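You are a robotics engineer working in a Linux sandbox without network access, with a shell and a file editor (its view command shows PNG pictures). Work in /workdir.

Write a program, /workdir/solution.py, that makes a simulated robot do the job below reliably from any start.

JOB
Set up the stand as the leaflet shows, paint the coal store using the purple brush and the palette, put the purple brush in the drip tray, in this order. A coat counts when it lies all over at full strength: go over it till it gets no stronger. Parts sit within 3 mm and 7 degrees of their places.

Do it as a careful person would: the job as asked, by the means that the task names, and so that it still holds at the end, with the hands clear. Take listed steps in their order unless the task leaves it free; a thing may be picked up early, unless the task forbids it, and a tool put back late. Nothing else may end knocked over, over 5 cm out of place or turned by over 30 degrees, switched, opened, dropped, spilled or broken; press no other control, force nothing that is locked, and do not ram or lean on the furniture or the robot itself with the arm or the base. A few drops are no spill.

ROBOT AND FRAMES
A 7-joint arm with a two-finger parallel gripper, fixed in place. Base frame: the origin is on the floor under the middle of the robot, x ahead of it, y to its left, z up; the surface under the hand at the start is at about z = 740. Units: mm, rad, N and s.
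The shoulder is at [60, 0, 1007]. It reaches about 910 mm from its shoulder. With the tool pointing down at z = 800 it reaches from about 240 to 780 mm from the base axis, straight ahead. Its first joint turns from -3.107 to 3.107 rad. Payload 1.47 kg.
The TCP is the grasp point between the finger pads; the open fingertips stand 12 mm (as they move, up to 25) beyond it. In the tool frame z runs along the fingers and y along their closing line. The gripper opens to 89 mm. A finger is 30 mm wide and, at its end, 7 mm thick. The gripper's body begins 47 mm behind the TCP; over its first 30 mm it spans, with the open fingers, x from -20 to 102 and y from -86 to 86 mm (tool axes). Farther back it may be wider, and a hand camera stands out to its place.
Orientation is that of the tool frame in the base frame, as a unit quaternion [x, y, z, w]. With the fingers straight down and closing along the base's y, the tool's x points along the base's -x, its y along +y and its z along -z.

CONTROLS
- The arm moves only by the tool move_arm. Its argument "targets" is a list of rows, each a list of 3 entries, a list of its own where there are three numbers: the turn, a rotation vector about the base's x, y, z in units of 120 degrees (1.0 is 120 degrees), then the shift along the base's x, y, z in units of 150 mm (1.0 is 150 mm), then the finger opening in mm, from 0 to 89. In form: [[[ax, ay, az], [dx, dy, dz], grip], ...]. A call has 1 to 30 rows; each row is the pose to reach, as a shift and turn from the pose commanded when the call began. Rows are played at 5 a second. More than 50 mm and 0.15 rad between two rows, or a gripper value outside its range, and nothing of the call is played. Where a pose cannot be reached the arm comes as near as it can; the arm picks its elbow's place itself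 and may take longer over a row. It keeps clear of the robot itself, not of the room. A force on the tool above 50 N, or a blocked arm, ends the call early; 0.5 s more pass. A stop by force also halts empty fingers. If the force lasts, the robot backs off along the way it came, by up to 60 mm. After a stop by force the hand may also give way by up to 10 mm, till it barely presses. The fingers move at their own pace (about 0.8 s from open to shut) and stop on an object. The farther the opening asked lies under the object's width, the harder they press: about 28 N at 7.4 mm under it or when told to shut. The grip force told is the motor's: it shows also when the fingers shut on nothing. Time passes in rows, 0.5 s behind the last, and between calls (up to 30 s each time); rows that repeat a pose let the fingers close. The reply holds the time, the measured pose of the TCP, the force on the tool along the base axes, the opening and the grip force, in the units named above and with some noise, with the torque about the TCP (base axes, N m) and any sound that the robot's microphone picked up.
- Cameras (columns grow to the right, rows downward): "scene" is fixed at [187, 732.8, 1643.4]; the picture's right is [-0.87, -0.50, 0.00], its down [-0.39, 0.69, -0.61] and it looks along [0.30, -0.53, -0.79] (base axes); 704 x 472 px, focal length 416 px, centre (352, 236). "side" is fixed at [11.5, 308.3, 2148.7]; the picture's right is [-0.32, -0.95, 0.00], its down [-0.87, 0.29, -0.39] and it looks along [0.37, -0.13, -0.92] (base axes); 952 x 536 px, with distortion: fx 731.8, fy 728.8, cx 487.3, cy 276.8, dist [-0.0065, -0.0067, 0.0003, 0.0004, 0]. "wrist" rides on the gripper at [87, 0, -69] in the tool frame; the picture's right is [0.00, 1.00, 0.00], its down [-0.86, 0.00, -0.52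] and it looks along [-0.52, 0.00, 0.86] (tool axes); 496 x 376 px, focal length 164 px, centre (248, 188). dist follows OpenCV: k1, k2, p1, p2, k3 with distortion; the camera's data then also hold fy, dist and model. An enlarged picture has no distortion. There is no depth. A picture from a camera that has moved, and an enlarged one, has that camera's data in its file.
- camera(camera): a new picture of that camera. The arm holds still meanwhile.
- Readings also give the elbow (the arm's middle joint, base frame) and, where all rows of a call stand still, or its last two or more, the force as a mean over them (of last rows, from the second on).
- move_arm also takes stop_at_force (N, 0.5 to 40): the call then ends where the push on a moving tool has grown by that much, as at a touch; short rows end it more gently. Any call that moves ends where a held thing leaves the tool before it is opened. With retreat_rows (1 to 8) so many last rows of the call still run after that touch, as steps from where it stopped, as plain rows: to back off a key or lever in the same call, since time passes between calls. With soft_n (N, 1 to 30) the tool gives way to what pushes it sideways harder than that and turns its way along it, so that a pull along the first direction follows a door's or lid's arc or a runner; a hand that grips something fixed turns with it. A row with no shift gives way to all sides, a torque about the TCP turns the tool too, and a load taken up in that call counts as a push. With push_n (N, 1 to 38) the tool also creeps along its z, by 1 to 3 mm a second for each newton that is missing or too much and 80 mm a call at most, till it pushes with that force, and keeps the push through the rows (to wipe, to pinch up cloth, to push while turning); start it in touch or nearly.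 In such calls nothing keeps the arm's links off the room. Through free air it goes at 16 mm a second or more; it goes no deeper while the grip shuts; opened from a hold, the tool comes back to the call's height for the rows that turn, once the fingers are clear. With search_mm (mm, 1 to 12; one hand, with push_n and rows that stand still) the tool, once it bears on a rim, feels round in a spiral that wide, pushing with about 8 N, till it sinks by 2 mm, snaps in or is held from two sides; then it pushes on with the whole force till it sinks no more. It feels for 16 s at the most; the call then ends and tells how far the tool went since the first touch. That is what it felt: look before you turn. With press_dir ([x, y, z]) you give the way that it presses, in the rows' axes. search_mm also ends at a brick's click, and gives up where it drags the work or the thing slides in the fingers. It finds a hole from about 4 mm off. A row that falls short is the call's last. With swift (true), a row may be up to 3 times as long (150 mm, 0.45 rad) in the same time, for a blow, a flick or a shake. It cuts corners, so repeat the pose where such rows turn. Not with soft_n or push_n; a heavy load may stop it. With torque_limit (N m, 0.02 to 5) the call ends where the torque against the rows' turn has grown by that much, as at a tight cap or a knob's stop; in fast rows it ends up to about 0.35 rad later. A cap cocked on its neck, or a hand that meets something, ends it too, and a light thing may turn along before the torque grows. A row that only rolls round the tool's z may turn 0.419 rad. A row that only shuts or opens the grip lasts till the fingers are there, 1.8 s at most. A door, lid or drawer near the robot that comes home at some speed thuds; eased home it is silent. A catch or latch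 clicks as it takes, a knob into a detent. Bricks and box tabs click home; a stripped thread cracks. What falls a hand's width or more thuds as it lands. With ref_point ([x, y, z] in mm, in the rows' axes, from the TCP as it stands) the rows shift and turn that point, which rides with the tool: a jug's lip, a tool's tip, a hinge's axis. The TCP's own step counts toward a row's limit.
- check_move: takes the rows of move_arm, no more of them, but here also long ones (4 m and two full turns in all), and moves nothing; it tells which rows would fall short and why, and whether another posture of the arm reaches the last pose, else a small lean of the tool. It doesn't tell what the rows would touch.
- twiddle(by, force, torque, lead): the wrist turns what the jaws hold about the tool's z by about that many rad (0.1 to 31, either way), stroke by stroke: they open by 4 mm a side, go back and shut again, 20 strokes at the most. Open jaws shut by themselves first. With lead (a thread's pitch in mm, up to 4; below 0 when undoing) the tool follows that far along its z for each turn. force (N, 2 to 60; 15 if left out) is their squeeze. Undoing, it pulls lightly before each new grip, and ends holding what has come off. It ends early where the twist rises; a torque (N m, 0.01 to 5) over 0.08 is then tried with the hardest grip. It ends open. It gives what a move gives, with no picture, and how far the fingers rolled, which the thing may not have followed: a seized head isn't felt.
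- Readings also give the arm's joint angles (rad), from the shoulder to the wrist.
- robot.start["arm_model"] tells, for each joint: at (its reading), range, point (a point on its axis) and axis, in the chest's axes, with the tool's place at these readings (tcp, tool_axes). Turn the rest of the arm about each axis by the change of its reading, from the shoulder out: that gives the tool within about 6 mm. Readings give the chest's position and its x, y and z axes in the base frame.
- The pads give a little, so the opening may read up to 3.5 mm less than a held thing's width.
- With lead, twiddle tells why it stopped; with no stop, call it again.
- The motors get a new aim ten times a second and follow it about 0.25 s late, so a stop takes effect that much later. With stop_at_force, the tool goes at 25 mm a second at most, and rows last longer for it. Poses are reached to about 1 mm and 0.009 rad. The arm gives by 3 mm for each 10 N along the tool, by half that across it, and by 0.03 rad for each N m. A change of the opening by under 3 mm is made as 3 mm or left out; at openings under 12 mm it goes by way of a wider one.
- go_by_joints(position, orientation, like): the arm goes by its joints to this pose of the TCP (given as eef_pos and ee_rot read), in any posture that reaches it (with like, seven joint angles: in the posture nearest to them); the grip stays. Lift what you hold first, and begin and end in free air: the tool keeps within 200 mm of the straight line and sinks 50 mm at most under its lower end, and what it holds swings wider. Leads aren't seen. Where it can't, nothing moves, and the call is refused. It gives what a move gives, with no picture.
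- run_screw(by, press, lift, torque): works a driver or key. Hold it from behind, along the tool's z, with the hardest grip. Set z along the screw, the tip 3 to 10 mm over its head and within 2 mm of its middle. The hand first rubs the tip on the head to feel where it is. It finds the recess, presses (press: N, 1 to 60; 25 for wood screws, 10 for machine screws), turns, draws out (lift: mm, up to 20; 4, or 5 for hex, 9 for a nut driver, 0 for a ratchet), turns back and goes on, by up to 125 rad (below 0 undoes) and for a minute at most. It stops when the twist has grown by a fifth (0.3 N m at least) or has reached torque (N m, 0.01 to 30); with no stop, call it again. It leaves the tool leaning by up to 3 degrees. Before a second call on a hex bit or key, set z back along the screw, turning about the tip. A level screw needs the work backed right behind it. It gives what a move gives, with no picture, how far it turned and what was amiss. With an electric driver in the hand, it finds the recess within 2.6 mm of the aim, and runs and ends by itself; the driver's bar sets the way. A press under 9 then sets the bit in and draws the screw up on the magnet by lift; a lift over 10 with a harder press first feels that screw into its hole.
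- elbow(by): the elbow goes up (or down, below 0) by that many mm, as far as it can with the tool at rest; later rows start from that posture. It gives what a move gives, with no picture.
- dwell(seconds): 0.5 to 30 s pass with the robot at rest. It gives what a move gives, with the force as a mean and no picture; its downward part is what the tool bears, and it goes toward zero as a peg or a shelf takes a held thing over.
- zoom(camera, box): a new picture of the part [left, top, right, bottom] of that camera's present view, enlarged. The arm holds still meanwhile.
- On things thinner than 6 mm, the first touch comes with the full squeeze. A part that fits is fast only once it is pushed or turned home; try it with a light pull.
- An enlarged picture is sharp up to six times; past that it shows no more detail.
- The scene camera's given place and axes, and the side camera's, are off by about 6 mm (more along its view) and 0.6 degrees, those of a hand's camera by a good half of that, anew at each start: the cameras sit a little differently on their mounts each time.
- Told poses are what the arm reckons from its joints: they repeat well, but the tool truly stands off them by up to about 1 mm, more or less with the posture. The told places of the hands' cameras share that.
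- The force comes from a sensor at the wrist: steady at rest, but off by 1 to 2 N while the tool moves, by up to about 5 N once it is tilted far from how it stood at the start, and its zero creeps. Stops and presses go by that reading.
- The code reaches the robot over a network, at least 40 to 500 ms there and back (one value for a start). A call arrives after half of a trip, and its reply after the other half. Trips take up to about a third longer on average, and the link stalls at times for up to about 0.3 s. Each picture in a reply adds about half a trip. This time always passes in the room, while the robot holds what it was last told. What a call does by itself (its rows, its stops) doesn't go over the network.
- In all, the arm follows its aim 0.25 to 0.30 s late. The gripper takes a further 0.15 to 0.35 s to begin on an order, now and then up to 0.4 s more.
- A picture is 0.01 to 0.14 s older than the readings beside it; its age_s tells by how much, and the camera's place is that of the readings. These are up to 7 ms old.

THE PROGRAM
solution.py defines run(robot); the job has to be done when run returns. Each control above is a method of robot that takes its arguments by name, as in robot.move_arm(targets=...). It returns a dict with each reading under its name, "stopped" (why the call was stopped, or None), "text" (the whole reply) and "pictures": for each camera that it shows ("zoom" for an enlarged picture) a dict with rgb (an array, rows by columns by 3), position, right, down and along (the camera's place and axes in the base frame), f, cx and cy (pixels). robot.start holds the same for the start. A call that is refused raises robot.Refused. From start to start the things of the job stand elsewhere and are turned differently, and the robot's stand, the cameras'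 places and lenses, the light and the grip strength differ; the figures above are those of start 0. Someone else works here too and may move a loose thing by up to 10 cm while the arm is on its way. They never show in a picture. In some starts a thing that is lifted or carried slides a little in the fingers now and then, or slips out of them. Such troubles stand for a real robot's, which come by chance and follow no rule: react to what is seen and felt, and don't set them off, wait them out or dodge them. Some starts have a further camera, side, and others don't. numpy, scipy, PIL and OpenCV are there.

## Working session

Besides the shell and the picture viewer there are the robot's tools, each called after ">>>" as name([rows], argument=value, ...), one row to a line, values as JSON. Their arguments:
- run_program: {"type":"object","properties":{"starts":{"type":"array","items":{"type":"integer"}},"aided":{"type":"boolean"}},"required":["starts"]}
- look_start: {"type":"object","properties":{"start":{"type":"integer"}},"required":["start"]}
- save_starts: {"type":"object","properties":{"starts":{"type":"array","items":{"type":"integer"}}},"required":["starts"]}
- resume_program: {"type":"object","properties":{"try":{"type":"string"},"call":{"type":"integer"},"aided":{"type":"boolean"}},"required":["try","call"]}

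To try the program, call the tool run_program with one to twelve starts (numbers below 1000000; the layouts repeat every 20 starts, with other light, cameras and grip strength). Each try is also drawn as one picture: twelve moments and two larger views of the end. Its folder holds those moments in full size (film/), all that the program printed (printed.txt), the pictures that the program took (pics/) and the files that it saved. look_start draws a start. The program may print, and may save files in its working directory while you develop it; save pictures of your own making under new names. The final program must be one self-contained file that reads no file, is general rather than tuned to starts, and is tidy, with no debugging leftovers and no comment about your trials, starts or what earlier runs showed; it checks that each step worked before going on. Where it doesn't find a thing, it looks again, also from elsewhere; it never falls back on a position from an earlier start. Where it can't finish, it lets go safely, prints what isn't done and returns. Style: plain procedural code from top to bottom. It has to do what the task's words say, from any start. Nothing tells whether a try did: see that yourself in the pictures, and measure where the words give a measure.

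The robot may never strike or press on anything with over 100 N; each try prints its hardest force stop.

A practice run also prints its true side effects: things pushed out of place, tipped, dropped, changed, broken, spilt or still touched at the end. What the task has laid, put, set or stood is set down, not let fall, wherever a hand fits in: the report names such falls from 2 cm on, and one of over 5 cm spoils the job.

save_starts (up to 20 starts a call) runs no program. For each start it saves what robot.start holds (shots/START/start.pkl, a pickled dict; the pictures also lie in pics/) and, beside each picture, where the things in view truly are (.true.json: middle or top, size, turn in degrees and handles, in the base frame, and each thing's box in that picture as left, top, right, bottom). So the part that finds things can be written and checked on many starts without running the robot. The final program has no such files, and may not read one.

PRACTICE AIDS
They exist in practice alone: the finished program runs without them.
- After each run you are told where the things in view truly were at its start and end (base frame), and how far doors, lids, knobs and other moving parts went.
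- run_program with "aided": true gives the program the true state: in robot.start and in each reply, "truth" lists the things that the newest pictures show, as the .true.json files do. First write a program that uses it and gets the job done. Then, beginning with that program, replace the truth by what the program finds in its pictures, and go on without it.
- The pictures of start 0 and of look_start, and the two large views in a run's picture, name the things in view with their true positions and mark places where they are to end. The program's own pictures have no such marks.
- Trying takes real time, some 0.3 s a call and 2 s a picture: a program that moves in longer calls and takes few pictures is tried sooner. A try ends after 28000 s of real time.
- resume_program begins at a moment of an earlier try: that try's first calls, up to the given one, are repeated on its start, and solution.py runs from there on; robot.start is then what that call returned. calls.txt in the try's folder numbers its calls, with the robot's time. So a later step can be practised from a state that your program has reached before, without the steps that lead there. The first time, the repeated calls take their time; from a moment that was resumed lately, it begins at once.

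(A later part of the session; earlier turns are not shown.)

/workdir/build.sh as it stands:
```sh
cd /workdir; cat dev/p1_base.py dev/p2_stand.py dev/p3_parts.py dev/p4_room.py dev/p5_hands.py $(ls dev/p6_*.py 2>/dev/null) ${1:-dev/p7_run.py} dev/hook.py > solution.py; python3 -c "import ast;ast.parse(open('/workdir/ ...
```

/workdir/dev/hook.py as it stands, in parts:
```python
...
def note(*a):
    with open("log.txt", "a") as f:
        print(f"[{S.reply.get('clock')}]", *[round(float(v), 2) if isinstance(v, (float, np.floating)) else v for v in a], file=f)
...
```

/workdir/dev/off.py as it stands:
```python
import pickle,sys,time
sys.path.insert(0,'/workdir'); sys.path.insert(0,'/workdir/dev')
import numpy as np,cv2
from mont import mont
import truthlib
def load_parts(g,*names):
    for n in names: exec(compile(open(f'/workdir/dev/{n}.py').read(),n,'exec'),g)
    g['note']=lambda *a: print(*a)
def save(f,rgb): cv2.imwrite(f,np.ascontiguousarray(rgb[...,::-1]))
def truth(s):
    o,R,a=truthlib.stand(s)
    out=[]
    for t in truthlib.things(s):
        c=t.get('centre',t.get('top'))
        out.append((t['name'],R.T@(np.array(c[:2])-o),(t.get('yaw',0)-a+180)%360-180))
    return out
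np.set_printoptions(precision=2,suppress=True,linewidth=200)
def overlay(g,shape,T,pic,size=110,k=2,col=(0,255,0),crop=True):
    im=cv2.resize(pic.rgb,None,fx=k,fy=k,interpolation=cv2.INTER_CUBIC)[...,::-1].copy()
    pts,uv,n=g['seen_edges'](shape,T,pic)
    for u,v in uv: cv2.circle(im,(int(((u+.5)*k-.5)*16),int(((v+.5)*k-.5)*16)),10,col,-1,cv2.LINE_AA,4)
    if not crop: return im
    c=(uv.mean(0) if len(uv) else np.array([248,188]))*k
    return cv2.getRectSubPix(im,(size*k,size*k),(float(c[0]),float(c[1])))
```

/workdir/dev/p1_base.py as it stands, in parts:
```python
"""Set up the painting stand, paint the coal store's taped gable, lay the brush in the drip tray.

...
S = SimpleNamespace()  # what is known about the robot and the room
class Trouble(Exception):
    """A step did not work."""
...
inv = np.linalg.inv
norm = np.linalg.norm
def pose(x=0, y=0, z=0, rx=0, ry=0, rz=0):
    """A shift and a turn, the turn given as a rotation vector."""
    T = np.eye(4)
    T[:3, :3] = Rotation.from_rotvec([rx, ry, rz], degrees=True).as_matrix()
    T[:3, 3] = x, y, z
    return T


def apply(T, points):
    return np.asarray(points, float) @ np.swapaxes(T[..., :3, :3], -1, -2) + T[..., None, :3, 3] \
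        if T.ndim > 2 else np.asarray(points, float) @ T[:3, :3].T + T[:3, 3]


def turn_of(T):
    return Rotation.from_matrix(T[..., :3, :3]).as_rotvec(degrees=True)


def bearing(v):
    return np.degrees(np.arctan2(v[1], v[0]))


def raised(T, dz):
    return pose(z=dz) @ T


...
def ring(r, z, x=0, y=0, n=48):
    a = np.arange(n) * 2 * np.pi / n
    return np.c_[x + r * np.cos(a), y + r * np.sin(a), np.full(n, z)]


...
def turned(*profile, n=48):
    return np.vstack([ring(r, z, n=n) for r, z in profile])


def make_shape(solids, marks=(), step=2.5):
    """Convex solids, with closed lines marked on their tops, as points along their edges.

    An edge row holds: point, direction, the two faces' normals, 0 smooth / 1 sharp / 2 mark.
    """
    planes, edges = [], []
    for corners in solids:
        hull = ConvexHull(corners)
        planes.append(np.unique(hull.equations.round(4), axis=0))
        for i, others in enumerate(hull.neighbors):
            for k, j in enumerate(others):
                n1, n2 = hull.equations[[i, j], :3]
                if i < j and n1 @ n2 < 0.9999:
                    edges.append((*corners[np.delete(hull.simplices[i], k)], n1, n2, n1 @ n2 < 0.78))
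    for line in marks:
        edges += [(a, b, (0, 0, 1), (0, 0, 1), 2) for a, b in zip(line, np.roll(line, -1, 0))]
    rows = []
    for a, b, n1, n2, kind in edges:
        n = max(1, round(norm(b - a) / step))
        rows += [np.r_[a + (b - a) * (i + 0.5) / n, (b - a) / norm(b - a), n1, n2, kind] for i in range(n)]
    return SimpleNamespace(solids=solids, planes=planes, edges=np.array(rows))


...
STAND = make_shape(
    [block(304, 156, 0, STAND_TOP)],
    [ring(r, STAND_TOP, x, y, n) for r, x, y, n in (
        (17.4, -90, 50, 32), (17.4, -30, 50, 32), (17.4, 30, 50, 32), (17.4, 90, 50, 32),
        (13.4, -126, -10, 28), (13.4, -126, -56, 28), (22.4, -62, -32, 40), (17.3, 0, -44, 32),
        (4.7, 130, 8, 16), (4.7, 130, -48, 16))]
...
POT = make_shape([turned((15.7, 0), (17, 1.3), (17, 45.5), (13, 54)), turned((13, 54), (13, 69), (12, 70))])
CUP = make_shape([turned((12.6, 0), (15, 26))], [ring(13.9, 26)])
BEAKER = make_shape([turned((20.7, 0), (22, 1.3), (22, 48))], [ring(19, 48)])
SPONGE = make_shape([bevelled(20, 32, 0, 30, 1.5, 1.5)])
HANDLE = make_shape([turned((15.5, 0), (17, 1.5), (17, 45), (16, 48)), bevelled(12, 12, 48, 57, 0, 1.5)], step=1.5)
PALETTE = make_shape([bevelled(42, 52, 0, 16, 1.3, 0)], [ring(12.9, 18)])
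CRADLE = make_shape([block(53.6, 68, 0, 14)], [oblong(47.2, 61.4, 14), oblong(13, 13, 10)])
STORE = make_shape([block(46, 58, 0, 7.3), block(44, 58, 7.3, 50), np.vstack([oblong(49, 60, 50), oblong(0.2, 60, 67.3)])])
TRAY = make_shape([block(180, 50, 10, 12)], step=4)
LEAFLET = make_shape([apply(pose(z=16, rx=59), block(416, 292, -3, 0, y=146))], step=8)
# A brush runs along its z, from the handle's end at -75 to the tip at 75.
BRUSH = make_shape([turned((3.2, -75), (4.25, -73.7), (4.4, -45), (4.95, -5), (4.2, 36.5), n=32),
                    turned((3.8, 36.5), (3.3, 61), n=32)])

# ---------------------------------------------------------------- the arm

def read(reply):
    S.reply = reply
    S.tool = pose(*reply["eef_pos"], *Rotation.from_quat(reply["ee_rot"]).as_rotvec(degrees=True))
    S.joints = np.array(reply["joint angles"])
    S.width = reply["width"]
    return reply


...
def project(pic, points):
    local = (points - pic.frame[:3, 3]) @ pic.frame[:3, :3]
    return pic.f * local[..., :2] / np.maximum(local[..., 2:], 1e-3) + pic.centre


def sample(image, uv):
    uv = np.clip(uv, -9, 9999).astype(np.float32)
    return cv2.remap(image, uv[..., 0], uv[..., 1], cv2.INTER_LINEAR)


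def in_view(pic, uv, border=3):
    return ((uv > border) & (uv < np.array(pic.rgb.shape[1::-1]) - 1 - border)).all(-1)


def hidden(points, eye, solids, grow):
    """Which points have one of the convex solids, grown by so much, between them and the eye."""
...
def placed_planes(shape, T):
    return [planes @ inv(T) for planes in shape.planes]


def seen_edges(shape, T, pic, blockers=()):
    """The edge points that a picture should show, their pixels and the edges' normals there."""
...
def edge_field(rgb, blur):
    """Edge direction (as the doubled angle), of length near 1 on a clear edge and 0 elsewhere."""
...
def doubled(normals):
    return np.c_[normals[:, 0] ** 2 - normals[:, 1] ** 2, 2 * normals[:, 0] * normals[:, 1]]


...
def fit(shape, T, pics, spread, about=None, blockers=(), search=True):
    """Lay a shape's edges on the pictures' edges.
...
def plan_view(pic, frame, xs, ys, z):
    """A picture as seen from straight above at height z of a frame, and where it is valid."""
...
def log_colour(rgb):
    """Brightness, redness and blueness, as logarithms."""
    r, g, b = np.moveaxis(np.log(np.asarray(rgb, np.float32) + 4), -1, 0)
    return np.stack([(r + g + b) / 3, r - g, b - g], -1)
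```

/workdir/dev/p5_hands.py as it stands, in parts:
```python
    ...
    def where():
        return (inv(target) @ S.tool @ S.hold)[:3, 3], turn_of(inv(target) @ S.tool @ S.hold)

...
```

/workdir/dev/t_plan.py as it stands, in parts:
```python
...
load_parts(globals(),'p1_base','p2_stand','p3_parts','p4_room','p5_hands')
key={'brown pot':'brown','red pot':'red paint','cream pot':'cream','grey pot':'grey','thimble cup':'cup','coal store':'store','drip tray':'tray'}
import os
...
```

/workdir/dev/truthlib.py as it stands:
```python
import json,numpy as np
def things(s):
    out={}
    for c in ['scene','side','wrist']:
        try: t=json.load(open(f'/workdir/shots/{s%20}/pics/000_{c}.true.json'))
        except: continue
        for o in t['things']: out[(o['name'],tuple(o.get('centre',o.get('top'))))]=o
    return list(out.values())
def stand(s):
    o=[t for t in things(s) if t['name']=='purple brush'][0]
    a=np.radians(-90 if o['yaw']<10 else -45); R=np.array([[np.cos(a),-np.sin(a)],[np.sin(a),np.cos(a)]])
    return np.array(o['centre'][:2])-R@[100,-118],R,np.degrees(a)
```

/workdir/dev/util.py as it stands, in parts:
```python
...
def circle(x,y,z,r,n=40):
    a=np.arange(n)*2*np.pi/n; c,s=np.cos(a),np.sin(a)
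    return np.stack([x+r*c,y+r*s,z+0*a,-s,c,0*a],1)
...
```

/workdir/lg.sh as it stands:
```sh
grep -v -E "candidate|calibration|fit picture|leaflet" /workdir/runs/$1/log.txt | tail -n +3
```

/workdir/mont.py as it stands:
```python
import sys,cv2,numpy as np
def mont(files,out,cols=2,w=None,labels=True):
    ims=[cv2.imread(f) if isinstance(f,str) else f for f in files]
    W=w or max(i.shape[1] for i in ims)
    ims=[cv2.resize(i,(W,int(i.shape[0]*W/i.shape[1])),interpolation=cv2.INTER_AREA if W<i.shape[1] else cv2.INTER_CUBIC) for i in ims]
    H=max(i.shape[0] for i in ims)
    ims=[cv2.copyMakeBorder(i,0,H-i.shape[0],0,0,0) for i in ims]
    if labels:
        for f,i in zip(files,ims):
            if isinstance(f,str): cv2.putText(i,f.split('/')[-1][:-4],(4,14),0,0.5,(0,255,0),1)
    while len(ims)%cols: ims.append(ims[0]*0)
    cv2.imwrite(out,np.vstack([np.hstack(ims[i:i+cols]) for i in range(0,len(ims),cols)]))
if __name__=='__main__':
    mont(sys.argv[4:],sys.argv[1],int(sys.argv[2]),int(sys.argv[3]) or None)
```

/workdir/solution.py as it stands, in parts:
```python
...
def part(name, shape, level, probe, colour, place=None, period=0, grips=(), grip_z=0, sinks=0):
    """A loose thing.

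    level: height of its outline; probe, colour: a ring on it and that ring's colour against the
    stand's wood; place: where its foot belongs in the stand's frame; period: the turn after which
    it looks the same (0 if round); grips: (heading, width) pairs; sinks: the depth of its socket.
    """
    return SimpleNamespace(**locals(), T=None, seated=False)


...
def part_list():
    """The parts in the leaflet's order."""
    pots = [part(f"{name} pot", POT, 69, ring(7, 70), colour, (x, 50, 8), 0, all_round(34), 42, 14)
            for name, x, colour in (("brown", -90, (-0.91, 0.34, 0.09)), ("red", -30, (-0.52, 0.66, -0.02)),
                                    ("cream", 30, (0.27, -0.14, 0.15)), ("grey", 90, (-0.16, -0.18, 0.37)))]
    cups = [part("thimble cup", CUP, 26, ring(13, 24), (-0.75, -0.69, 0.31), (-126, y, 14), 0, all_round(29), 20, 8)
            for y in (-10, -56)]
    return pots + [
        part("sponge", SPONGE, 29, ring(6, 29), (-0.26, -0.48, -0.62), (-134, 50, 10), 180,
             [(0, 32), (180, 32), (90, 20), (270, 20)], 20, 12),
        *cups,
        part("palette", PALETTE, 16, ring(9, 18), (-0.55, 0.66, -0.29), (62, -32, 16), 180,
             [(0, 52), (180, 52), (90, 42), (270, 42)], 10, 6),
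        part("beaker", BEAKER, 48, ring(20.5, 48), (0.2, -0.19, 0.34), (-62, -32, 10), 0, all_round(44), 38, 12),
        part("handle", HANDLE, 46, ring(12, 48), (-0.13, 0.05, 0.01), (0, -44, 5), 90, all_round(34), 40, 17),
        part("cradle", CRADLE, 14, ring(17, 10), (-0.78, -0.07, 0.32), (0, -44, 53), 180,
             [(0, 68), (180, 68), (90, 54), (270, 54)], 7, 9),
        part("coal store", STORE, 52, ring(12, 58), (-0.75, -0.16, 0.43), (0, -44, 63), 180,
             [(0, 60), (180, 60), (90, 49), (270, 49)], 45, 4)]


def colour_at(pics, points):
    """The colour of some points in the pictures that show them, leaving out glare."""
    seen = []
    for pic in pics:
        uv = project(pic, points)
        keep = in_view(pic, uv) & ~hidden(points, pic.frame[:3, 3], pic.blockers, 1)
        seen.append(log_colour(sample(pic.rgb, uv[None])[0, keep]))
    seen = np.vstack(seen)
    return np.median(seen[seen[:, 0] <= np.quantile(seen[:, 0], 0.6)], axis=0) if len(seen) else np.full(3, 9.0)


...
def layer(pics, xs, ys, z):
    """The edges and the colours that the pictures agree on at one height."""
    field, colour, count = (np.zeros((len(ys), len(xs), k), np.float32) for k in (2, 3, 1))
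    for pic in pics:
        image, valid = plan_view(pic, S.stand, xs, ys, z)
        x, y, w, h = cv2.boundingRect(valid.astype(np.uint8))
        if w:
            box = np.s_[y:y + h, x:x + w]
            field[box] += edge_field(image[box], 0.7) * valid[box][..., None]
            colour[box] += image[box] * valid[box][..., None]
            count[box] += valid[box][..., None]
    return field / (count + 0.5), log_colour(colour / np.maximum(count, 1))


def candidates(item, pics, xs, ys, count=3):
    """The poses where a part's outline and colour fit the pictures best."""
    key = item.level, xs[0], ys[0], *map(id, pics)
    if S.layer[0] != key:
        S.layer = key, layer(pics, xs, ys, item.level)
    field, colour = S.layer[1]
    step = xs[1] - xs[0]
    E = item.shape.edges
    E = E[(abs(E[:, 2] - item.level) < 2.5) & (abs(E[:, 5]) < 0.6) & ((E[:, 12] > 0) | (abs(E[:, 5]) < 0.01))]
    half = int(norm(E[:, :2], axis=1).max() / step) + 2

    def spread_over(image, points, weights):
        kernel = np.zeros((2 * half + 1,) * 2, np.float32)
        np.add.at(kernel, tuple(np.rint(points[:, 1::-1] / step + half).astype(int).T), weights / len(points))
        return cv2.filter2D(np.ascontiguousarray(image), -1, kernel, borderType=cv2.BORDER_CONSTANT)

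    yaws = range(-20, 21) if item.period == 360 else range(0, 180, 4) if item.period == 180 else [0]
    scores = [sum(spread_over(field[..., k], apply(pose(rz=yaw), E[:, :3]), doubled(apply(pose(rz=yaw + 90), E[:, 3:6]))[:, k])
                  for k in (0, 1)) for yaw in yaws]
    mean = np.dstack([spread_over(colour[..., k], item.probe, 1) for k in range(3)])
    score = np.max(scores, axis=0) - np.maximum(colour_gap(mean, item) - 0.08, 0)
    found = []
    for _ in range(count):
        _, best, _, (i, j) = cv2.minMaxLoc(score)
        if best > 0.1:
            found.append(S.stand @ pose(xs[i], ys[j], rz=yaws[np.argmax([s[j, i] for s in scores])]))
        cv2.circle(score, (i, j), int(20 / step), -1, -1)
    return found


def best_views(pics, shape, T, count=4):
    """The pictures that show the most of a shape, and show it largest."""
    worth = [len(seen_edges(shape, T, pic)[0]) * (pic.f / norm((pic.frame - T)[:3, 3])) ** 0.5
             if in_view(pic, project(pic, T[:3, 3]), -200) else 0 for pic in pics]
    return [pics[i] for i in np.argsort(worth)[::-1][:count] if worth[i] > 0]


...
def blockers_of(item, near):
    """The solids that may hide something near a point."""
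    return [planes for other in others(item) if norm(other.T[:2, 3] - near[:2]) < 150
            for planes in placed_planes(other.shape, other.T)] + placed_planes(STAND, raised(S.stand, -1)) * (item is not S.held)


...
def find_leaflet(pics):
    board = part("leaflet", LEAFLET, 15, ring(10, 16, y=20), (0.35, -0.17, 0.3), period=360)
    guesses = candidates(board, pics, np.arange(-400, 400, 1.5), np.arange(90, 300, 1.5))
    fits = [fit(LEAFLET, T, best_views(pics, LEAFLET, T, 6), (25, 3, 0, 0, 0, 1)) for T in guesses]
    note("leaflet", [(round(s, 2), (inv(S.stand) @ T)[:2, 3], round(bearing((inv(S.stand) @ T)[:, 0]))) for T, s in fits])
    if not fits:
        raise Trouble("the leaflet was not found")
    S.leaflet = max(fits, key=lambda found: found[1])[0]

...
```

View /workdir/runs/015_start2/film.png

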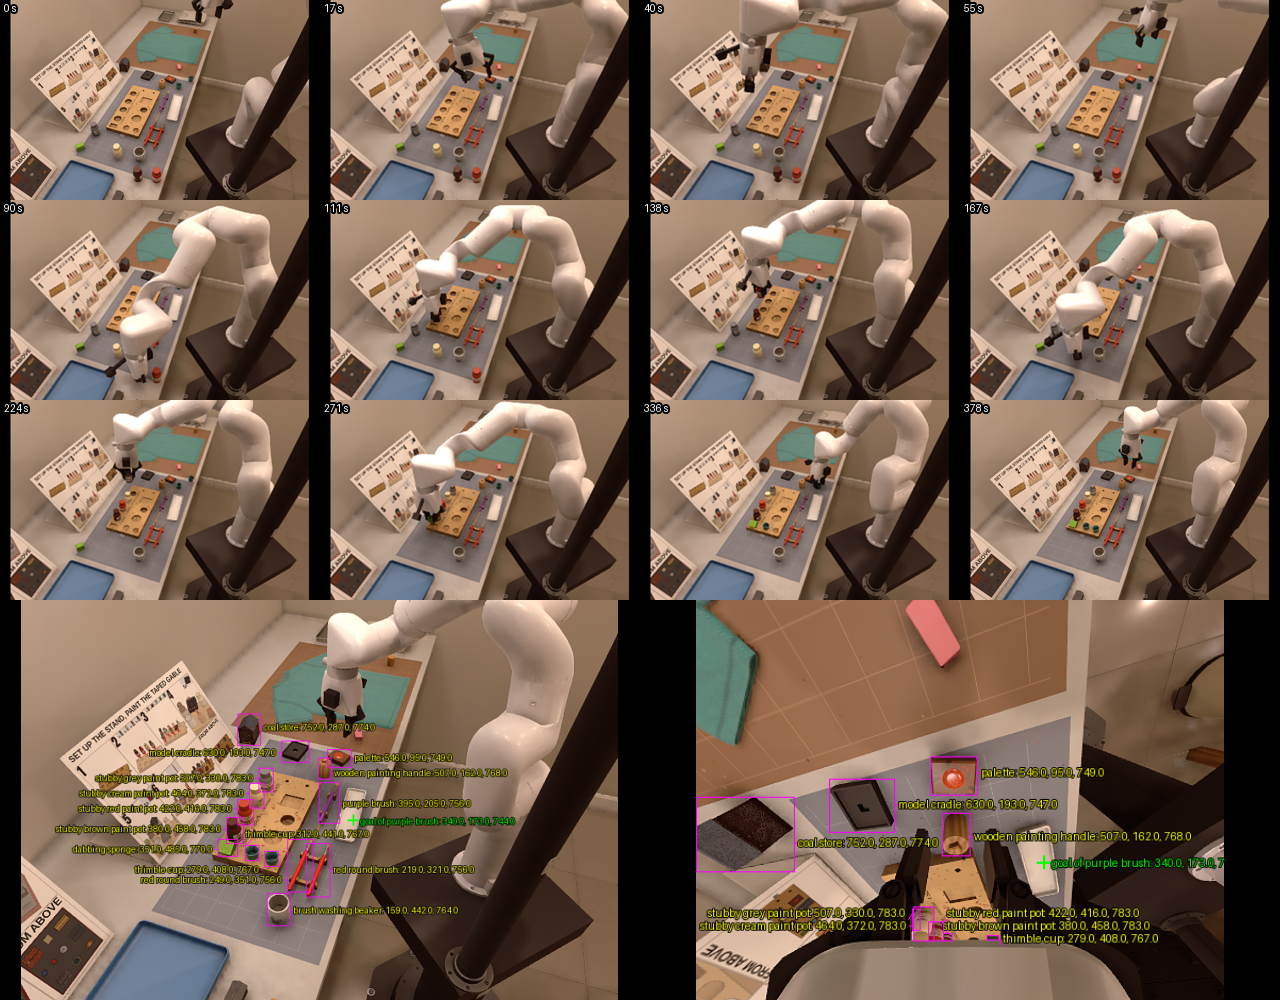

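```bash
cd /workdir && cp -r dev dev_bak1 && python3 - <<'E'
s=open('dev/p1_base.py').read()
a=s.index('# A brush runs along'); b=s.index('# ---------------------------------------------------------------- the arm')
s=s[:a]+'''BRUSH = make_shape([turned((3.2, 0), (4.25, 1.3), (4.4, 30), (4.95, 70), (4.2, 111.5), n=32),
                    turned((3.8, 111.5), (3.3, 136), n=32), turned((3, 136), (0.5, 150), n=12)], step=4)


'''+s[b:]
s=s.replace('''    return SimpleNamespace(solids=solids, planes=planes, edges=np.array(rows))''','''    return SimpleNamespace(solids=solids, corners=np.vstack(solids), planes=planes, edges=np.array(rows))''')
s=s.replace("CUP = make_shape([turned((12.6, 0), (15, 26))], [ring(13.9, 26)])","CUP = make_shape([turned((12.5, 0), (14.85, 26))])")
open('dev/p1_base.py','w').write(s)
E
cat > dev/p3_parts.py <<'E'

# ---------------------------------------------------------------- finding the parts

UPRIGHT = np.eye(4)


def part(name, shape, rests, probe, colour, place=None, period=0, grips=(), grip_z=0, sinks=0,
         tilts=(0, 15, -15, 30, -30, 45, -45, 58)):
    """A loose thing.

    rests: how it may lie, each with the height of its outline; probe, colour: points on it and their
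    colour against the stand's wood; place: where its foot belongs in the stand's frame; period: the
    turn after which it looks the same (0 if round); grips: (heading, width) pairs; sinks: how deep
    its socket is; tilts: how the hand may lean against it.
    """
    return SimpleNamespace(**locals(), T=None, done=False)


def all_round(width):
    return [(heading, width) for heading in range(0, 360, 15)]


def four_ways(w, d):
    return [(0, d), (180, d), (90, w), (270, w)]


def on_side(height, middle, turn=0):
    return pose(z=height, ry=90) @ pose(z=-middle, rz=turn)


def brush(name, colour, place, grip_z, tilts):
    return part(name, BRUSH, [(on_side(16, 60), 16)], np.linspace([-4, 0, 5], [-4, 0, 105]), colour, place,
                0, all_round(9.5), grip_z, 17, tilts)


def part_list():
    """The parts in the leaflet's order."""
    pots = [part(f"{name} pot", POT, [(UPRIGHT, 69)], ring(7, 70), colour, (x, 50, 8), 0, all_round(34), 42, 14)
            for name, x, colour in (("brown", -90, (-0.91, 0.34, 0.09)), ("red", -30, (-0.52, 0.66, -0.02)),
                                    ("cream", 30, (0.27, -0.14, 0.15)), ("grey", 90, (-0.16, -0.18, 0.37)))]
    cups = [part("thimble cup", CUP, [(UPRIGHT, 26)], ring(13, 24), (-0.75, -0.69, 0.31), (-126, y, 14), 0, all_round(29), 20, 8)
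            for y in (-10, -56)]
    return pots + [
        part("sponge", SPONGE, [(UPRIGHT, 29)], ring(6, 30), (-0.26, -0.48, -0.62), (-134, 50, 14), 180, four_ways(20, 32), 20, 8),
        *cups,
        part("palette", PALETTE, [(UPRIGHT, 16)], ring(9, 18), (-0.55, 0.66, -0.29), (62, -32, 16), 180, four_ways(42, 52), 10, 6),
        part("beaker", BEAKER, [(UPRIGHT, 48)], ring(20.5, 48), (0.2, -0.19, 0.34), (-62, -32, 12), 0, all_round(44), 38, 10),
        part("handle", HANDLE, [(UPRIGHT, 46)], ring(12, 48), (-0.13, 0.05, 0.01), (0, -44, 5), 90, all_round(34), 40, 17),
        part("cradle", CRADLE, [(UPRIGHT, 14)], ring(17, 10), (-0.78, -0.07, 0.32), (0, -44, 53), 180, four_ways(54, 68), 7, 9),
        part("coal store", STORE, [(UPRIGHT, 52)], ring(12, 58), (-0.75, -0.16, 0.43), (0, -44, 63), 180, four_ways(49, 60), 45, 4),
        *[brush("red brush", (-0.5, 0.9, 0), (130, y, 5), 64, (35, 42, 50, -70, -80)) for y in (8, -48)]]


def colour_at(pics, points):
    """The colour of some points in the pictures that show them, leaving out glare."""
    seen = []
    for pic in pics:
        uv = project(pic, points)
        keep = in_view(pic, uv) & ~hidden(points, pic.frame[:3, 3], pic.blockers, 1)
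        seen.append(log_colour(sample(pic.rgb, uv[None])[0, keep]))
    seen = np.vstack(seen)
    return np.median(seen[seen[:, 0] <= np.quantile(seen[:, 0], 0.6)], axis=0) if len(seen) else np.full(3, 9.0)


def colour_gap(colour, item):
    weights = np.array([0.4, 1, 1])
    return norm((colour - S.wood - item.colour) * weights, axis=-1) / (0.6 + norm(item.colour * weights))


def layer(pics, xs, ys, z):
    """The edges and the colours that the pictures agree on at one height."""
    field, colour, count = (np.zeros((len(ys), len(xs), k), np.float32) for k in (2, 3, 1))
    for pic in pics:
        image, valid = plan_view(pic, S.stand, xs, ys, z)
        x, y, w, h = cv2.boundingRect(valid.astype(np.uint8))
        if w:
            box = np.s_[y:y + h, x:x + w]
            field[box] += edge_field(image[box], 0.7) * valid[box][..., None]
            colour[box] += image[box] * valid[box][..., None]
            count[box] += valid[box][..., None]
    return field / (count + 0.5), log_colour(colour / np.maximum(count, 1))


def candidates(item, rest, level, pics, xs, ys, count=3):
    """The poses where a part's outline and colour fit the pictures best."""
    field, colour = layer(pics, xs, ys, level)
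    step = xs[1] - xs[0]
    points, along = apply(rest, item.shape.edges[:, :3]), item.shape.edges[:, 3:6] @ rest[:3, :3].T
    keep = (abs(points[:, 2] - level) < 2.5) & (abs(along[:, 2]) < np.where(item.shape.edges[:, 12] > 0, 0.6, 0.03))
    points, along = points[keep], along[keep]
    half = int(norm(points[:, :2], axis=1).max() / step) + 2

    def spread_over(image, points, weights):
        kernel = np.zeros((2 * half + 1,) * 2, np.float32)
        np.add.at(kernel, tuple(np.rint(points[:, 1::-1] / step + half).astype(int).T), weights / len(points))
        return cv2.filter2D(np.ascontiguousarray(image), -1, kernel, borderType=cv2.BORDER_CONSTANT)

    lying = rest[2, 2] < 0.5
    yaws = range(-20, 21) if item.shape is LEAFLET else range(0, 360, 3) if lying else range(0, 180, 3) if item.period > 90 else [0]
    scores = [sum(spread_over(field[..., k], apply(pose(rz=yaw), points), doubled(apply(pose(rz=yaw + 90), along))[:, k])
                  for k in (0, 1)) for yaw in yaws]
    mean = np.dstack([spread_over(colour[..., k], ring(2, 0) if lying else item.probe, 1) for k in range(3)])
    score = np.max(scores, axis=0) - np.maximum(colour_gap(mean, item) - 0.08, 0)
    found = []
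    for _ in range(count):
        _, best, _, (i, j) = cv2.minMaxLoc(score)
        yaw = yaws[np.argmax([s[j, i] for s in scores])]
        if best > 0.1:
            found += [S.stand @ pose(xs[i], ys[j], rz=yaw + flip) @ rest for flip in (0, 180)[:1 + lying]]
        cv2.circle(score, (i, j), int(20 / step), -1, -1)
    return found


def best_views(pics, shape, T, count=4):
    """The pictures that show the most of a shape, and show it largest."""
    worth = [len(seen_edges(shape, T, pic)[0]) * (pic.f / norm((pic.frame - T)[:3, 3])) ** 0.5
             if in_view(pic, project(pic, T[:3, 3]), -200) else 0 for pic in pics]
    return [pics[i] for i in np.argsort(worth)[::-1][:count] if worth[i] > 0]


def others(item):
    return [other for other in S.things if other is not item and other.T is not None]


def middle(item, T):
    return apply(T, [0, 0, item.shape.corners[:, 2].max() / 2])


def blockers_of(item, near):
    """The solids that may hide something near a point."""
    return [planes for other in others(item) if norm(middle(other, other.T)[:2] - near[:2]) < 150
            for planes in placed_planes(other.shape, other.T)] + placed_planes(STAND, raised(S.stand, -1))


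def refit(item, T, pics, reach=4):
    """Fit a part that rests near T."""
    if T[2, 2] < 0.5:
        about, spread = pose(*middle(item, T), rz=bearing(T[:, 2])), (3 * reach, reach, 0.7, 0, 0.5, 0.7 * reach)
    else:
        about, spread = T, (reach, reach, 0.7, 0, 0, 0 if not item.period else 45 if item.period == 90 else 1.5 * reach)
    return fit(item.shape, T, best_views(pics, item.shape, T), spread, about, blockers_of(item, T[:3, 3]))


def likeness(item, T, pics):
    """A part fitted near T, and how well edges and colour agree that it is there."""
    T, share = refit(item, T, pics)
    return T, share - 1.5 * max(0, colour_gap(colour_at(pics, apply(T, item.probe)), item) - 0.12)


def locate(item, pics):
    """Look for a part in the pictures."""
    item.T, best = None, 0.42
    for rest, level in item.rests:
        for guess in candidates(item, rest, level, pics, np.arange(-460, 480, 1.5), np.arange(-290, 300, 1.5)):
            if all(norm(middle(item, guess) - middle(other, other.T)) > 20 for other in others(item) if other.shape is not TRAY):
                T, score = likeness(item, guess, pics)
                note("  candidate", item.name, score, (inv(S.stand) @ T)[:3, 3], turn_of(inv(S.stand) @ T), colour_at(pics, apply(T, item.probe)) - S.wood)
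                if score > best:
                    item.T, best = T, score


def find_leaflet(pics):
    board = part("leaflet", LEAFLET, [], ring(10, 16, y=20), (0.35, -0.17, 0.3))
    guesses = candidates(board, UPRIGHT, 15, pics, np.arange(-400, 400, 1.5), np.arange(90, 300, 1.5))
    fits = [fit(LEAFLET, T, best_views(pics, LEAFLET, T, 6), (25, 3, 0, 0, 0, 1)) for T in guesses]
    if not fits:
        raise Trouble("the leaflet was not found")
    S.leaflet = max(fits, key=lambda found: found[1])[0]


def list_things():
    S.parts = part_list()
    S.handle, S.cradle, S.store = S.parts[-5:-2]
    S.palette = next(item for item in S.parts if item.shape is PALETTE)
    S.brush = brush("purple brush", (-0.3, 0.3, 0.9), None, 58, (-115,))
    S.tray = part("drip tray", TRAY, [(UPRIGHT, 12)], ring(12, 4), (0.37, -0.19, 0.33), period=180)
    S.things = [*S.parts, S.brush, S.tray]
E
cat > dev/t_det4.py <<'E'
from off import *
load_parts(globals(),'p1_base','p2_stand','p3_parts')
only=sys.argv[1].split(',')
for s in map(int,sys.argv[2:]):
    t0=time.time()
    d=pickle.load(open(f'/workdir/sv/{s}.pkl','rb')); S.stand=d['stand']; pics=d['pics']
    S.wood=colour_at(pics,apply(S.stand,np.linspace([-140,-72,22],[140,-72,22])))
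    list_things(); print('start',s)
    for it in S.things:
        if any(o in it.name for o in only): locate(it,pics)
    print([(n,xy,round(y)) for n,xy,y in truth(s) if any(o in n for o in only)],round(time.time()-t0,1))
E
cd dev && python3 t_det4.py brush,tray 0 5 2>&1 | cut -c1-400
```

```text
start 0
  candidate red brush 0.41586261800543084 [ -32.51 -115.05   16.24] [ 126.12    2.   -126.61] [-0.41  0.9   0.22]
  candidate red brush 0.38398556286303487 [-141.08 -118.12   16.52] [-0.56 90.17  0.56] [-0.37  0.83  0.23]
  candidate red brush 0.44421060540888885 [-181.77 -160.08   16.53] [ 0.1  90.22 -0.1 ] [-0.65  1.2   0.16]
  candidate red brush 0.2882024376653925 [ -70.21 -161.65   16.21] [-126.94    0.79  126.9 ] [-0.7   1.21  0.14]
  candidate red brush 0.45531074716681746 [-181.6  -117.89   16.59] [ 0.17 90.28 -0.17] [-0.58  1.17  0.17]
  candidate red brush 0.30403707226301674 [ -70.2  -118.37   16.11] [ 127.3     0.01 -127.24] [-0.58  1.17  0.17]
  candidate red brush 0.3322361551232139 [-142.27 -117.1    15.92] [-0.11 89.99  0.11] [-0.43  0.89  0.23]
  candidate red brush 0.44421060540888885 [-181.77 -160.08   16.53] [ 0.1  90.22 -0.1 ] [-0.65  1.2   0.16]
  candidate red brush 0.2882024376653925 [ -70.21 -161.65   16.21] [-126.94    0.79  126.9 ] [-0.7   1.21  0.14]
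  candidate red brush 0.3915863104525605 [ -45.95 -117.19   16.  ] [ 126.91    0.77 -126.96] [-0.42  0.96  0.21]
  candidate purple brush 0.4982689619064331 [ 173.93 -119.16   15.72] [ 127.      0.27 -127.32] [-0.27  0.35  1.07]
  candidate purple brush 0.3902110755443573 [  62.78 -121.53   16.04] [-0.8  90.11  0.8 ] [-0.39  0.37  1.05]
  candidate purple brush 0.28035140665202923 [ -28.17 -115.34   16.11] [ 0.35 90.   -0.35] [-0.33  0.44  1.18]
  candidate purple brush 0.22373093130856533 [  90.37 -115.61   15.97] [ 127.1     0.24 -127.25] [-0.4   0.5   1.23]
  candidate purple brush 0.48910344983734033 [  24.09 -117.31   15.87] [-0.14 89.96  0.14] [-0.27  0.41  1.14]
  candidate purple brush 0.35410310976154186 [ 135.26 -115.56   16.26] [ 127.28    0.65 -126.68] [-0.41  0.49  1.22]
  candidate drip tray 0.9324712753295898 [ 101.11 -185.17    0.43] [0.   0.   0.21] [ 0.36 -0.19  0.35]
  candidate drip tray 0.8134990930557251 [  90.91 -185.19    0.59] [0.   0.   0.24] [ 0.37 -0.19  0.35]
  candidate drip tray 0.8175762891769409 [ 113.88 -185.11    0.45] [0.  0.  0.2] [ 0.36 -0.19  0.35]
[('brush washing beaker', array([-320., -203.]), -2), ('red round brush', array([-106., -160.]), 91), ('red round brush', array([-106., -118.]), 91), ('purple brush', array([ 100., -118.]), 91), ('drip tray', array([ 102., -185.]), 0)] 19.8
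start 5
  candidate red brush 0.39811868894864005 [-180.87 -119.4    16.1 ] [-0.23 89.99  0.23] [-0.68  1.1   0.16]
  candidate red brush 0.4154411804446678 [ -69.31 -116.08   16.57] [ 127.      0.95 -126.7 ] [-0.54  0.99  0.21]
  candidate red brush 0.4283948619339115 [ -45.13 -121.32   16.4 ] [-126.9     0.94  126.81] [-0.77  1.09  0.11]
  candidate red brush 0.3701311948234935 [-156.61 -117.39   16.11] [-0.07 90.04  0.07] [-0.31  0.77  0.25]
  candidate red brush 0.4370164192142347 [-180.52 -162.99   16.33] [-0.52 90.09  0.52] [-0.79  1.04  0.15]
  candidate red brush 0.5195889101992579 [ -69.55 -158.03   16.55] [ 127.12    0.42 -127.06] [-0.61  1.    0.2 ]
  candidate red brush 0.39811868894864005 [-180.87 -119.4    16.1 ] [-0.23 89.99  0.23] [-0.68  1.1   0.16]
  candidate red brush 0.4154411804446678 [ -69.31 -116.08   16.57] [ 127.      0.95 -126.7 ] [-0.54  0.99  0.21]
  candidate red brush 0.4283948619339115 [ -45.13 -121.32   16.4 ] [-126.9     0.94  126.81] [-0.77  1.09  0.11]
  candidate red brush 0.3701311948234935 [-156.61 -117.39   16.11] [-0.07 90.04  0.07] [-0.31  0.77  0.25]
  candidate red brush 0.38286712201294876 [-181.67 -158.8    16.01] [ 0.36 89.95 -0.36] [-0.48  0.9   0.23]
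  candidate purple brush 0.5049835442236724 [ 173.88 -118.97   15.69] [ 126.02    2.79 -125.96] [-0.42  0.14  0.73]
  candidate purple brush 0.47070265882827905 [  37.78 -121.12   15.96] [-0.22 90.05  0.22] [-0.39  0.41  1.06]
  candidate purple brush 0.11363361115992543 [ -45.73 -119.56   15.9 ] [-0.42 90.12  0.42] [-0.26 -0.    0.41]
  candidate purple brush 0.348671806310132 [  90.29 -116.02   16.18] [ 127.1     0.39 -127.11] [-0.33  0.44  1.14]
  candidate purple brush 0.5122216121902677 [  24.14 -117.87   16.14] [ 0.88 89.92 -0.88] [-0.25  0.39  1.09]
  candidate purple brush 0.6099634143965329 [ 135.86 -116.27   16.33] [ 127.12    0.59 -126.9 ] [-0.23  0.4   1.1 ]
  candidate drip tray 0.9180088043212891 [ 120.45 -180.76    0.44] [  0.     0.   175.92] [ 0.41 -0.25  0.3 ]
  candidate drip tray 0.7823121547698975 [ 135.41 -181.83    0.45] [  0.     0.   175.89] [ 0.41 -0.25  0.3 ]
  candidate drip tray 0.8142880797386169 [ 109.2  -179.94    0.49] [  0.     0.   175.93] [ 0.41 -0.24  0.3 ]
[('brush washing beaker', array([-281.84,  -71.33]), 18), ('red round brush', array([-105.77, -159.72]), 91), ('red round brush', array([-105.06, -118.  ]), 91), ('purple brush', array([ 100., -118.]), 91), ('drip tray', array([ 121.21, -180.23]), -4)] 17.9
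```

```bash
cd /workdir/dev && cat > t_b.py <<'E'
from off import *
load_parts(globals(),'p1_base','p2_stand','p3_parts')
ims=[]
for s in (0,5,11):
    d=pickle.load(open(f'/workdir/sv/{s}.pkl','rb')); S.stand=d['stand']; pics=d['pics']
    xs,ys=np.arange(-220,220,.75),np.arange(-215,-70,.75)
    for P in (pics,d['cal']):
        f,c=layer(P,xs,ys,16); g=c[...,0]-(c[...,1]+c[...,2])/3
        ims.append(np.clip(np.exp(np.dstack([g+c[...,2],g,g+c[...,1]]))-4,0,255).astype(np.uint8)[::-1].copy())
mont(ims,'/workdir/sv/m.png',2,900)
E
python3 t_b.py
```

```text
(no output)
```

View /workdir/sv/m.png

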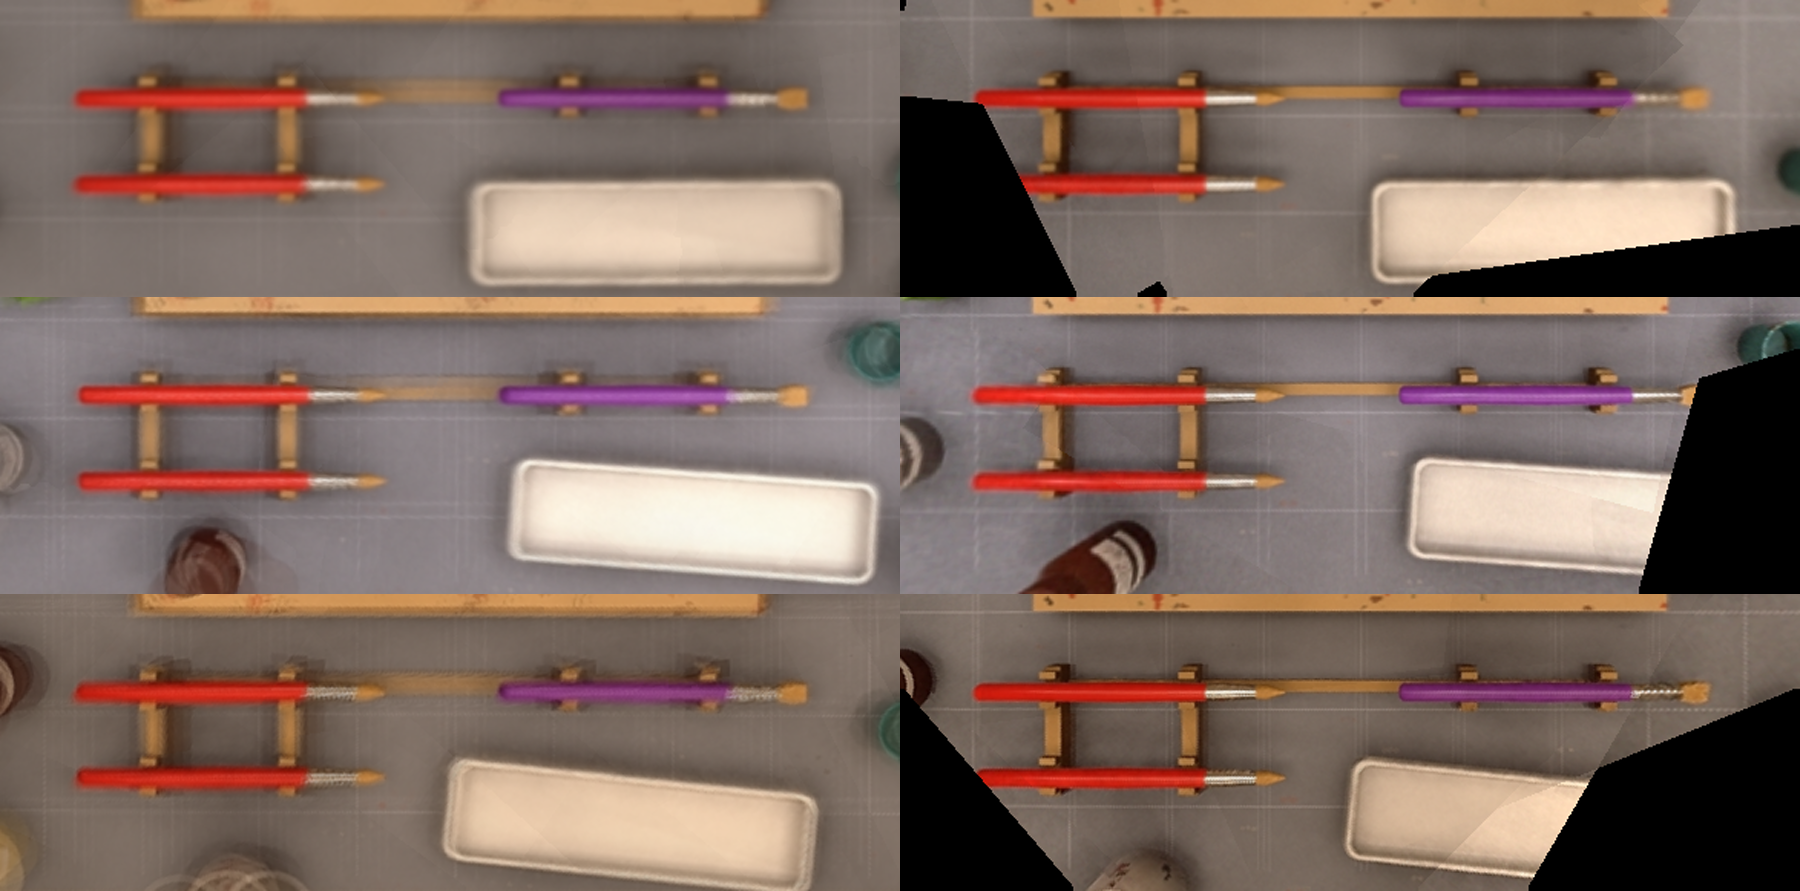

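```bash
cd /workdir && python3 - <<'E'
s=open('dev/p3_parts.py').read()
s=s.replace('''    return part(name, BRUSH, [(on_side(16, 60), 16)], np.linspace([-4, 0, 5], [-4, 0, 105]), colour, place,
                0, all_round(9.5), grip_z, 17, tilts)''','''    return part(name, BRUSH, [], None, colour, place, 0, [(0, 9.5), (180, 9.5)], grip_z, 17, tilts)''')
s=s.replace('(-0.5, 0.9, 0), (130','(-0.55, 1.15, 0.15), (130').replace('(-0.3, 0.3, 0.9), None','(-0.28, 0.4, 1.1), None')
s=s.replace('''def locate(item, pics):
    """Look for a part in the pictures."""
    item.T, best = None, 0.42
    for rest, level in item.rests:
        for guess in candidates(item, rest, level, pics, np.arange(-460, 480, 1.5), np.arange(-290, 300, 1.5)):
            if all(norm(middle(item, guess) - middle(other, other.T)) > 20 for other in others(item) if other.shape is not TRAY):
''','''def is_free(item, T):
    """Whether no other part is known to be at this place."""
    return all(norm(middle(item, T) - middle(other, other.T)) > 8 + 12 * (item.shape is not BRUSH)
               for other in others(item) if other.shape is not TRAY)


def locate_brush(item, pics):
    """A brush is a bar of its handle's colour, with the bright ferrule beyond one end."""
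    item.T = None
    colour = layer(pics, XS, YS, 14)[1]
    count, labels = cv2.connectedComponents((colour_gap(colour, item) < 0.25).astype(np.uint8))
    for label in range(1, count):
        j, i = np.nonzero(labels == label)
        (x, y), size, angle = cv2.minAreaRect(np.c_[XS[i], YS[j]].astype(np.float32))
        if 90 < max(size) < 125 and min(size) < 16:
            ways = [S.stand @ pose(x, y, rz=angle + 90 * (size[1] > size[0]) + flip) @ on_side(16, 55.7) for flip in (0, 180)]
            T = max(ways, key=lambda T: colour_at(pics, apply(T, np.linspace([-2, 0, 115], [-2, 0, 133]))) @ [1, 0, 1])
            note("  brush", item.name, size, (inv(S.stand) @ T)[:3, 3], bearing((inv(S.stand) @ T)[:, 2]))
            if is_free(item, T):
                item.T = T


def locate(item, pics):
    """Look for a part in the pictures."""
    if item.shape is BRUSH:
        return locate_brush(item, pics)
    item.T, best = None, 0.42
    for rest, level in item.rests:
        for guess in candidates(item, rest, level, pics, XS, YS):
            if is_free(item, guess):
''')
s=s.replace('UPRIGHT = np.eye(4)\n','UPRIGHT = np.eye(4)\nXS, YS = np.arange(-460, 480, 1.5), np.arange(-290, 300, 1.5)  # the part of the table that is searched\n')
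open('dev/p3_parts.py','w').write(s)
E
cd dev && python3 t_det4.py 'd brush,e brush' $(seq 0 19) 2>&1 | grep -v array | cut -c1-150 | paste -sd' ' | sed 's/start/\nstart/g; s/brush//g; s/  */ /g' | python3 -c "
import sys,re
for l in sys.stdin: print(re.sub(r'(\d+\.\d)\d+',r'\1',l.strip()))"
```

```text
start 0 red (107.9, 7.4) [-184.2 -160.2 16. ] -1.1e-18 red (9.0, 109.5) [-183.4 -119. 16. ] -1.4e-14 red (107.9, 7.4) [-184.2 -160.2 16. ] -1.1e-18 red (9.0, 109.5) [-183.4 -119. 16. ] -1.4e-14 purple (10.5, 109.5) [ 23.5 -118.2 16. ] -1.4e-14
start 1 red (107.9, 7.4) [-182.7 -160.2 16. ] -5.0e-16 red (109.5, 7.5) [-181.9 -118.2 16. ] -5.0e-16 red (107.9, 7.4) [-182.7 -160.2 16. ] -5.0e-16 red (109.5, 7.5) [-181.9 -118.2 16. ] -5.0e-16 purple (9.0, 111.0) [ 24.3 -117.5 16. ] -1.9e-14
start 2 red (109.5, 7.5) [-181.9 -160.2 16. ] -8.6e-16 red (109.5, 7.5) [-181.9 -118.2 16. ] -8.6e-16 red (109.5, 7.5) [-181.9 -160.2 16. ] -8.6e-16 red (109.5, 7.5) [-181.9 -118.2 16. ] -8.6e-16 purple (9.0, 111.0) [ 24.3 -117.5 16. ] -1.9e-14
start 3 red (109.5, 7.5) [-181.9 -160.2 16. ] 9.5e-16 red (109.5, 7.5) [-181.9 -118.2 16. ] 9.5e-16 red (109.5, 7.5) [-181.9 -160.2 16. ] 9.5e-16 red (109.5, 7.5) [-181.9 -118.2 16. ] 9.5e-16 purple (111.0, 9.6) [ 24.3 -119.1 16. ] 1.0
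start 4 red (109.5, 7.5) [-181.9 -160.2 16. ] 4.7e-15 red (109.5, 7.5) [-181.9 -118.2 16. ] 4.7e-15 red (109.5, 7.5) [-181.9 -160.2 16. ] 4.7e-15 red (109.5, 7.5) [-181.9 -118.2 16. ] 4.7e-15 purple (110.9, 8.9) [ 24.3 -117.5 16. ] 4.7e-15
start 5 red (7.5, 109.5) [-181.9 -160.2 16. ] -1.8e-14 red (7.5, 109.5) [-181.9 -118.2 16. ] -1.8e-14 red (7.5, 109.5) [-181.9 -160.2 16. ] -1.8e-14 red (7.5, 109.5) [-181.9 -118.2 16. ] -1.8e-14 purple (111.0, 9.0) [ 24.3 -119. 16. ] -4.1e-16
start 6 red (109.5, 7.5) [-181.9 -160.2 16. ] -4.6e-15 red (7.5, 109.5) [-181.9 -118.2 16. ] -2.3e-14 red (109.5, 7.5) [-181.9 -160.2 16. ] -4.6e-15 red (7.5, 109.5) [-181.9 -118.2 16. ] -2.3e-14 purple (110.9, 7.4) [ 24.3 -118.2 16. ] -4.6e-15
start 7 red (109.5, 7.5) [-181.9 -160.2 16. ] 1.9e-16 red (7.5, 109.5) [-181.9 -118.2 16. ] -1.8e-14 red (109.5, 7.5) [-181.9 -160.2 16. ] 1.9e-16 red (7.5, 109.5) [-181.9 -118.2 16. ] -1.8e-14 purple (112.5, 9.0) [ 25.0 -117.5 16. ] 1.9e-16
start 8 red (9.0, 108.0) [ -72.8 -161. 16. ] 180.0 red (9.0, 109.5) [-183.4 -119. 16. ] -1.4e-14 red (9.0, 108.0) [ -72.8 -161. 16. ] 180.0 red (9.0, 109.5) [-183.4 -119. 16. ] -1.4e-14 purple (111.0, 10.5) [ 24.3 -118.2 16. ] 9.9e-19
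start 9 red (109.5, 9.0) [-183.4 -161. 16. ] 3.7e-18 red (109.5, 9.0) [-183.4 -119. 16. ] 3.7e-18 red (109.5, 9.0) [-183.4 -161. 16. ] 3.7e-18 red (109.5, 9.0) [-183.4 -119. 16. ] 3.7e-18 purple (109.4, 8.9) [ 23.5 -119. 16. ] 3.7e-18
start 10 red (107.9, 8.9) [ -72.8 -161. 16. ] 180.0 red (109.5, 9.0) [-183.4 -119. 16. ] 7.0e-18 red (107.9, 8.9) [ -72.8 -161. 16. ] 180.0 red (109.5, 9.0) [-183.4 -119. 16. ] 7.0e-18 purple (9.0, 109.5) [ 23.5 -119. 16. ] -1.4e-14
start 11 red (109.4, 8.9) [-181.9 -161. 16. ] -9.9e-18 red (9.0, 109.5) [-183.4 -119. 16. ] -1.4e-14 red (109.4, 8.9) [-181.9 -161. 16. ] -9.9e-18 red (9.0, 109.5) [-183.4 -119. 16. ] -1.4e-14 purple (112.4, 10.4) [ 136.4 -118.2 16. ] 180.0
start 12 red (9.0, 109.5) [-183.4 -159.5 16. ] -1.4e-14 red (111.0, 9.0) [-182.7 -117.5 16. ] 4.1e-18 red (9.0, 109.5) [-183.4 -159.5 16. ] -1.4e-14 red (111.0, 9.0) [-182.7 -117.5 16. ] 4.1e-18 purple (110.9, 8.9) [ 24.3 -117.5 16. ] 4.1e-18
start 13 red (107.9, 7.4) [-182.7 -160.2 16. ] -1.1e-15 red (108.0, 7.5) [-182.7 -118.2 16. ] -1.1e-15 red (107.9, 7.4) [-182.7 -160.2 16. ] -1.1e-15 red (108.0, 7.5) [-182.7 -118.2 16. ] -1.1e-15 purple (9.0, 109.5) [ 23.5 -117.5 16. ] -1.6e-14
start 14 red (9.0, 105.0) [-185.7 -161. 16. ] -1.3e-14 red (10.5, 106.5) [-184.9 -119.7 16. ] -1.3e-14 red (9.0, 105.0) [-185.7 -161. 16. ] -1.3e-14 red (10.5, 106.5) [-184.9 -119.7 16. ] -1.3e-14 purple (9.0, 109.5) [ 22.0 -119. 16. ] -1.3e-14
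start 15 red (109.5, 7.5) [-181.9 -160.2 16. ] -5.0e-15 red (7.5, 109.5) [-181.9 -118.2 16. ] -2.3e-14 red (109.5, 7.5) [-181.9 -160.2 16. ] -5.0e-15 red (7.5, 109.5) [-181.9 -118.2 16. ] -2.3e-14 purple (110.9, 7.4) [ 24.3 -118.2 16. ] -5.0e-15
start 16 red (9.0, 108.0) [-182.7 -161. 16. ] -1.4e-14 red (9.0, 109.5) [-183.4 -119. 16. ] -1.4e-14 red (9.0, 108.0) [-182.7 -161. 16. ] -1.4e-14 red (9.0, 109.5) [-183.4 -119. 16. ] -1.4e-14 purple (9.0, 111.0) [ 135.7 -119. 16. ] 180.0
start 17 red (109.5, 9.0) [ -70.5 -161. 16. ] 180.0 red (7.5, 109.5) [-181.9 -118.2 16. ] -1.4e-14 red (109.5, 9.0) [ -70.5 -161. 16. ] 180.0 red (7.5, 109.5) [-181.9 -118.2 16. ] -1.4e-14 purple (110.9, 8.9) [ 135.7 -119. 16. ] 180.0
start 18 red (109.5, 7.5) [-181.9 -160.2 16. ] 2.1e-16 red (109.5, 7.5) [-181.9 -118.2 16. ] 2.1e-16 red (109.5, 7.5) [-181.9 -160.2 16. ] 2.1e-16 red (109.5, 7.5) [-181.9 -118.2 16. ] 2.1e-16 purple (9.0, 111.0) [ 24.3 -117.5 16. ] -1.8e-14
start 19 red (109.5, 7.5) [-181.9 -160.2 16. ] 1.0e-15 red (7.5, 109.5) [-181.9 -118.2 16. ] -1.7e-14 red (109.5, 7.5) [-181.9 -160.2 16. ] 1.0e-15 red (7.5, 109.5) [-181.9 -118.2 16. ] -1.7e-14 purple (112.5, 9.0) [ 136.4 -119. 16. ] 180.0
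```

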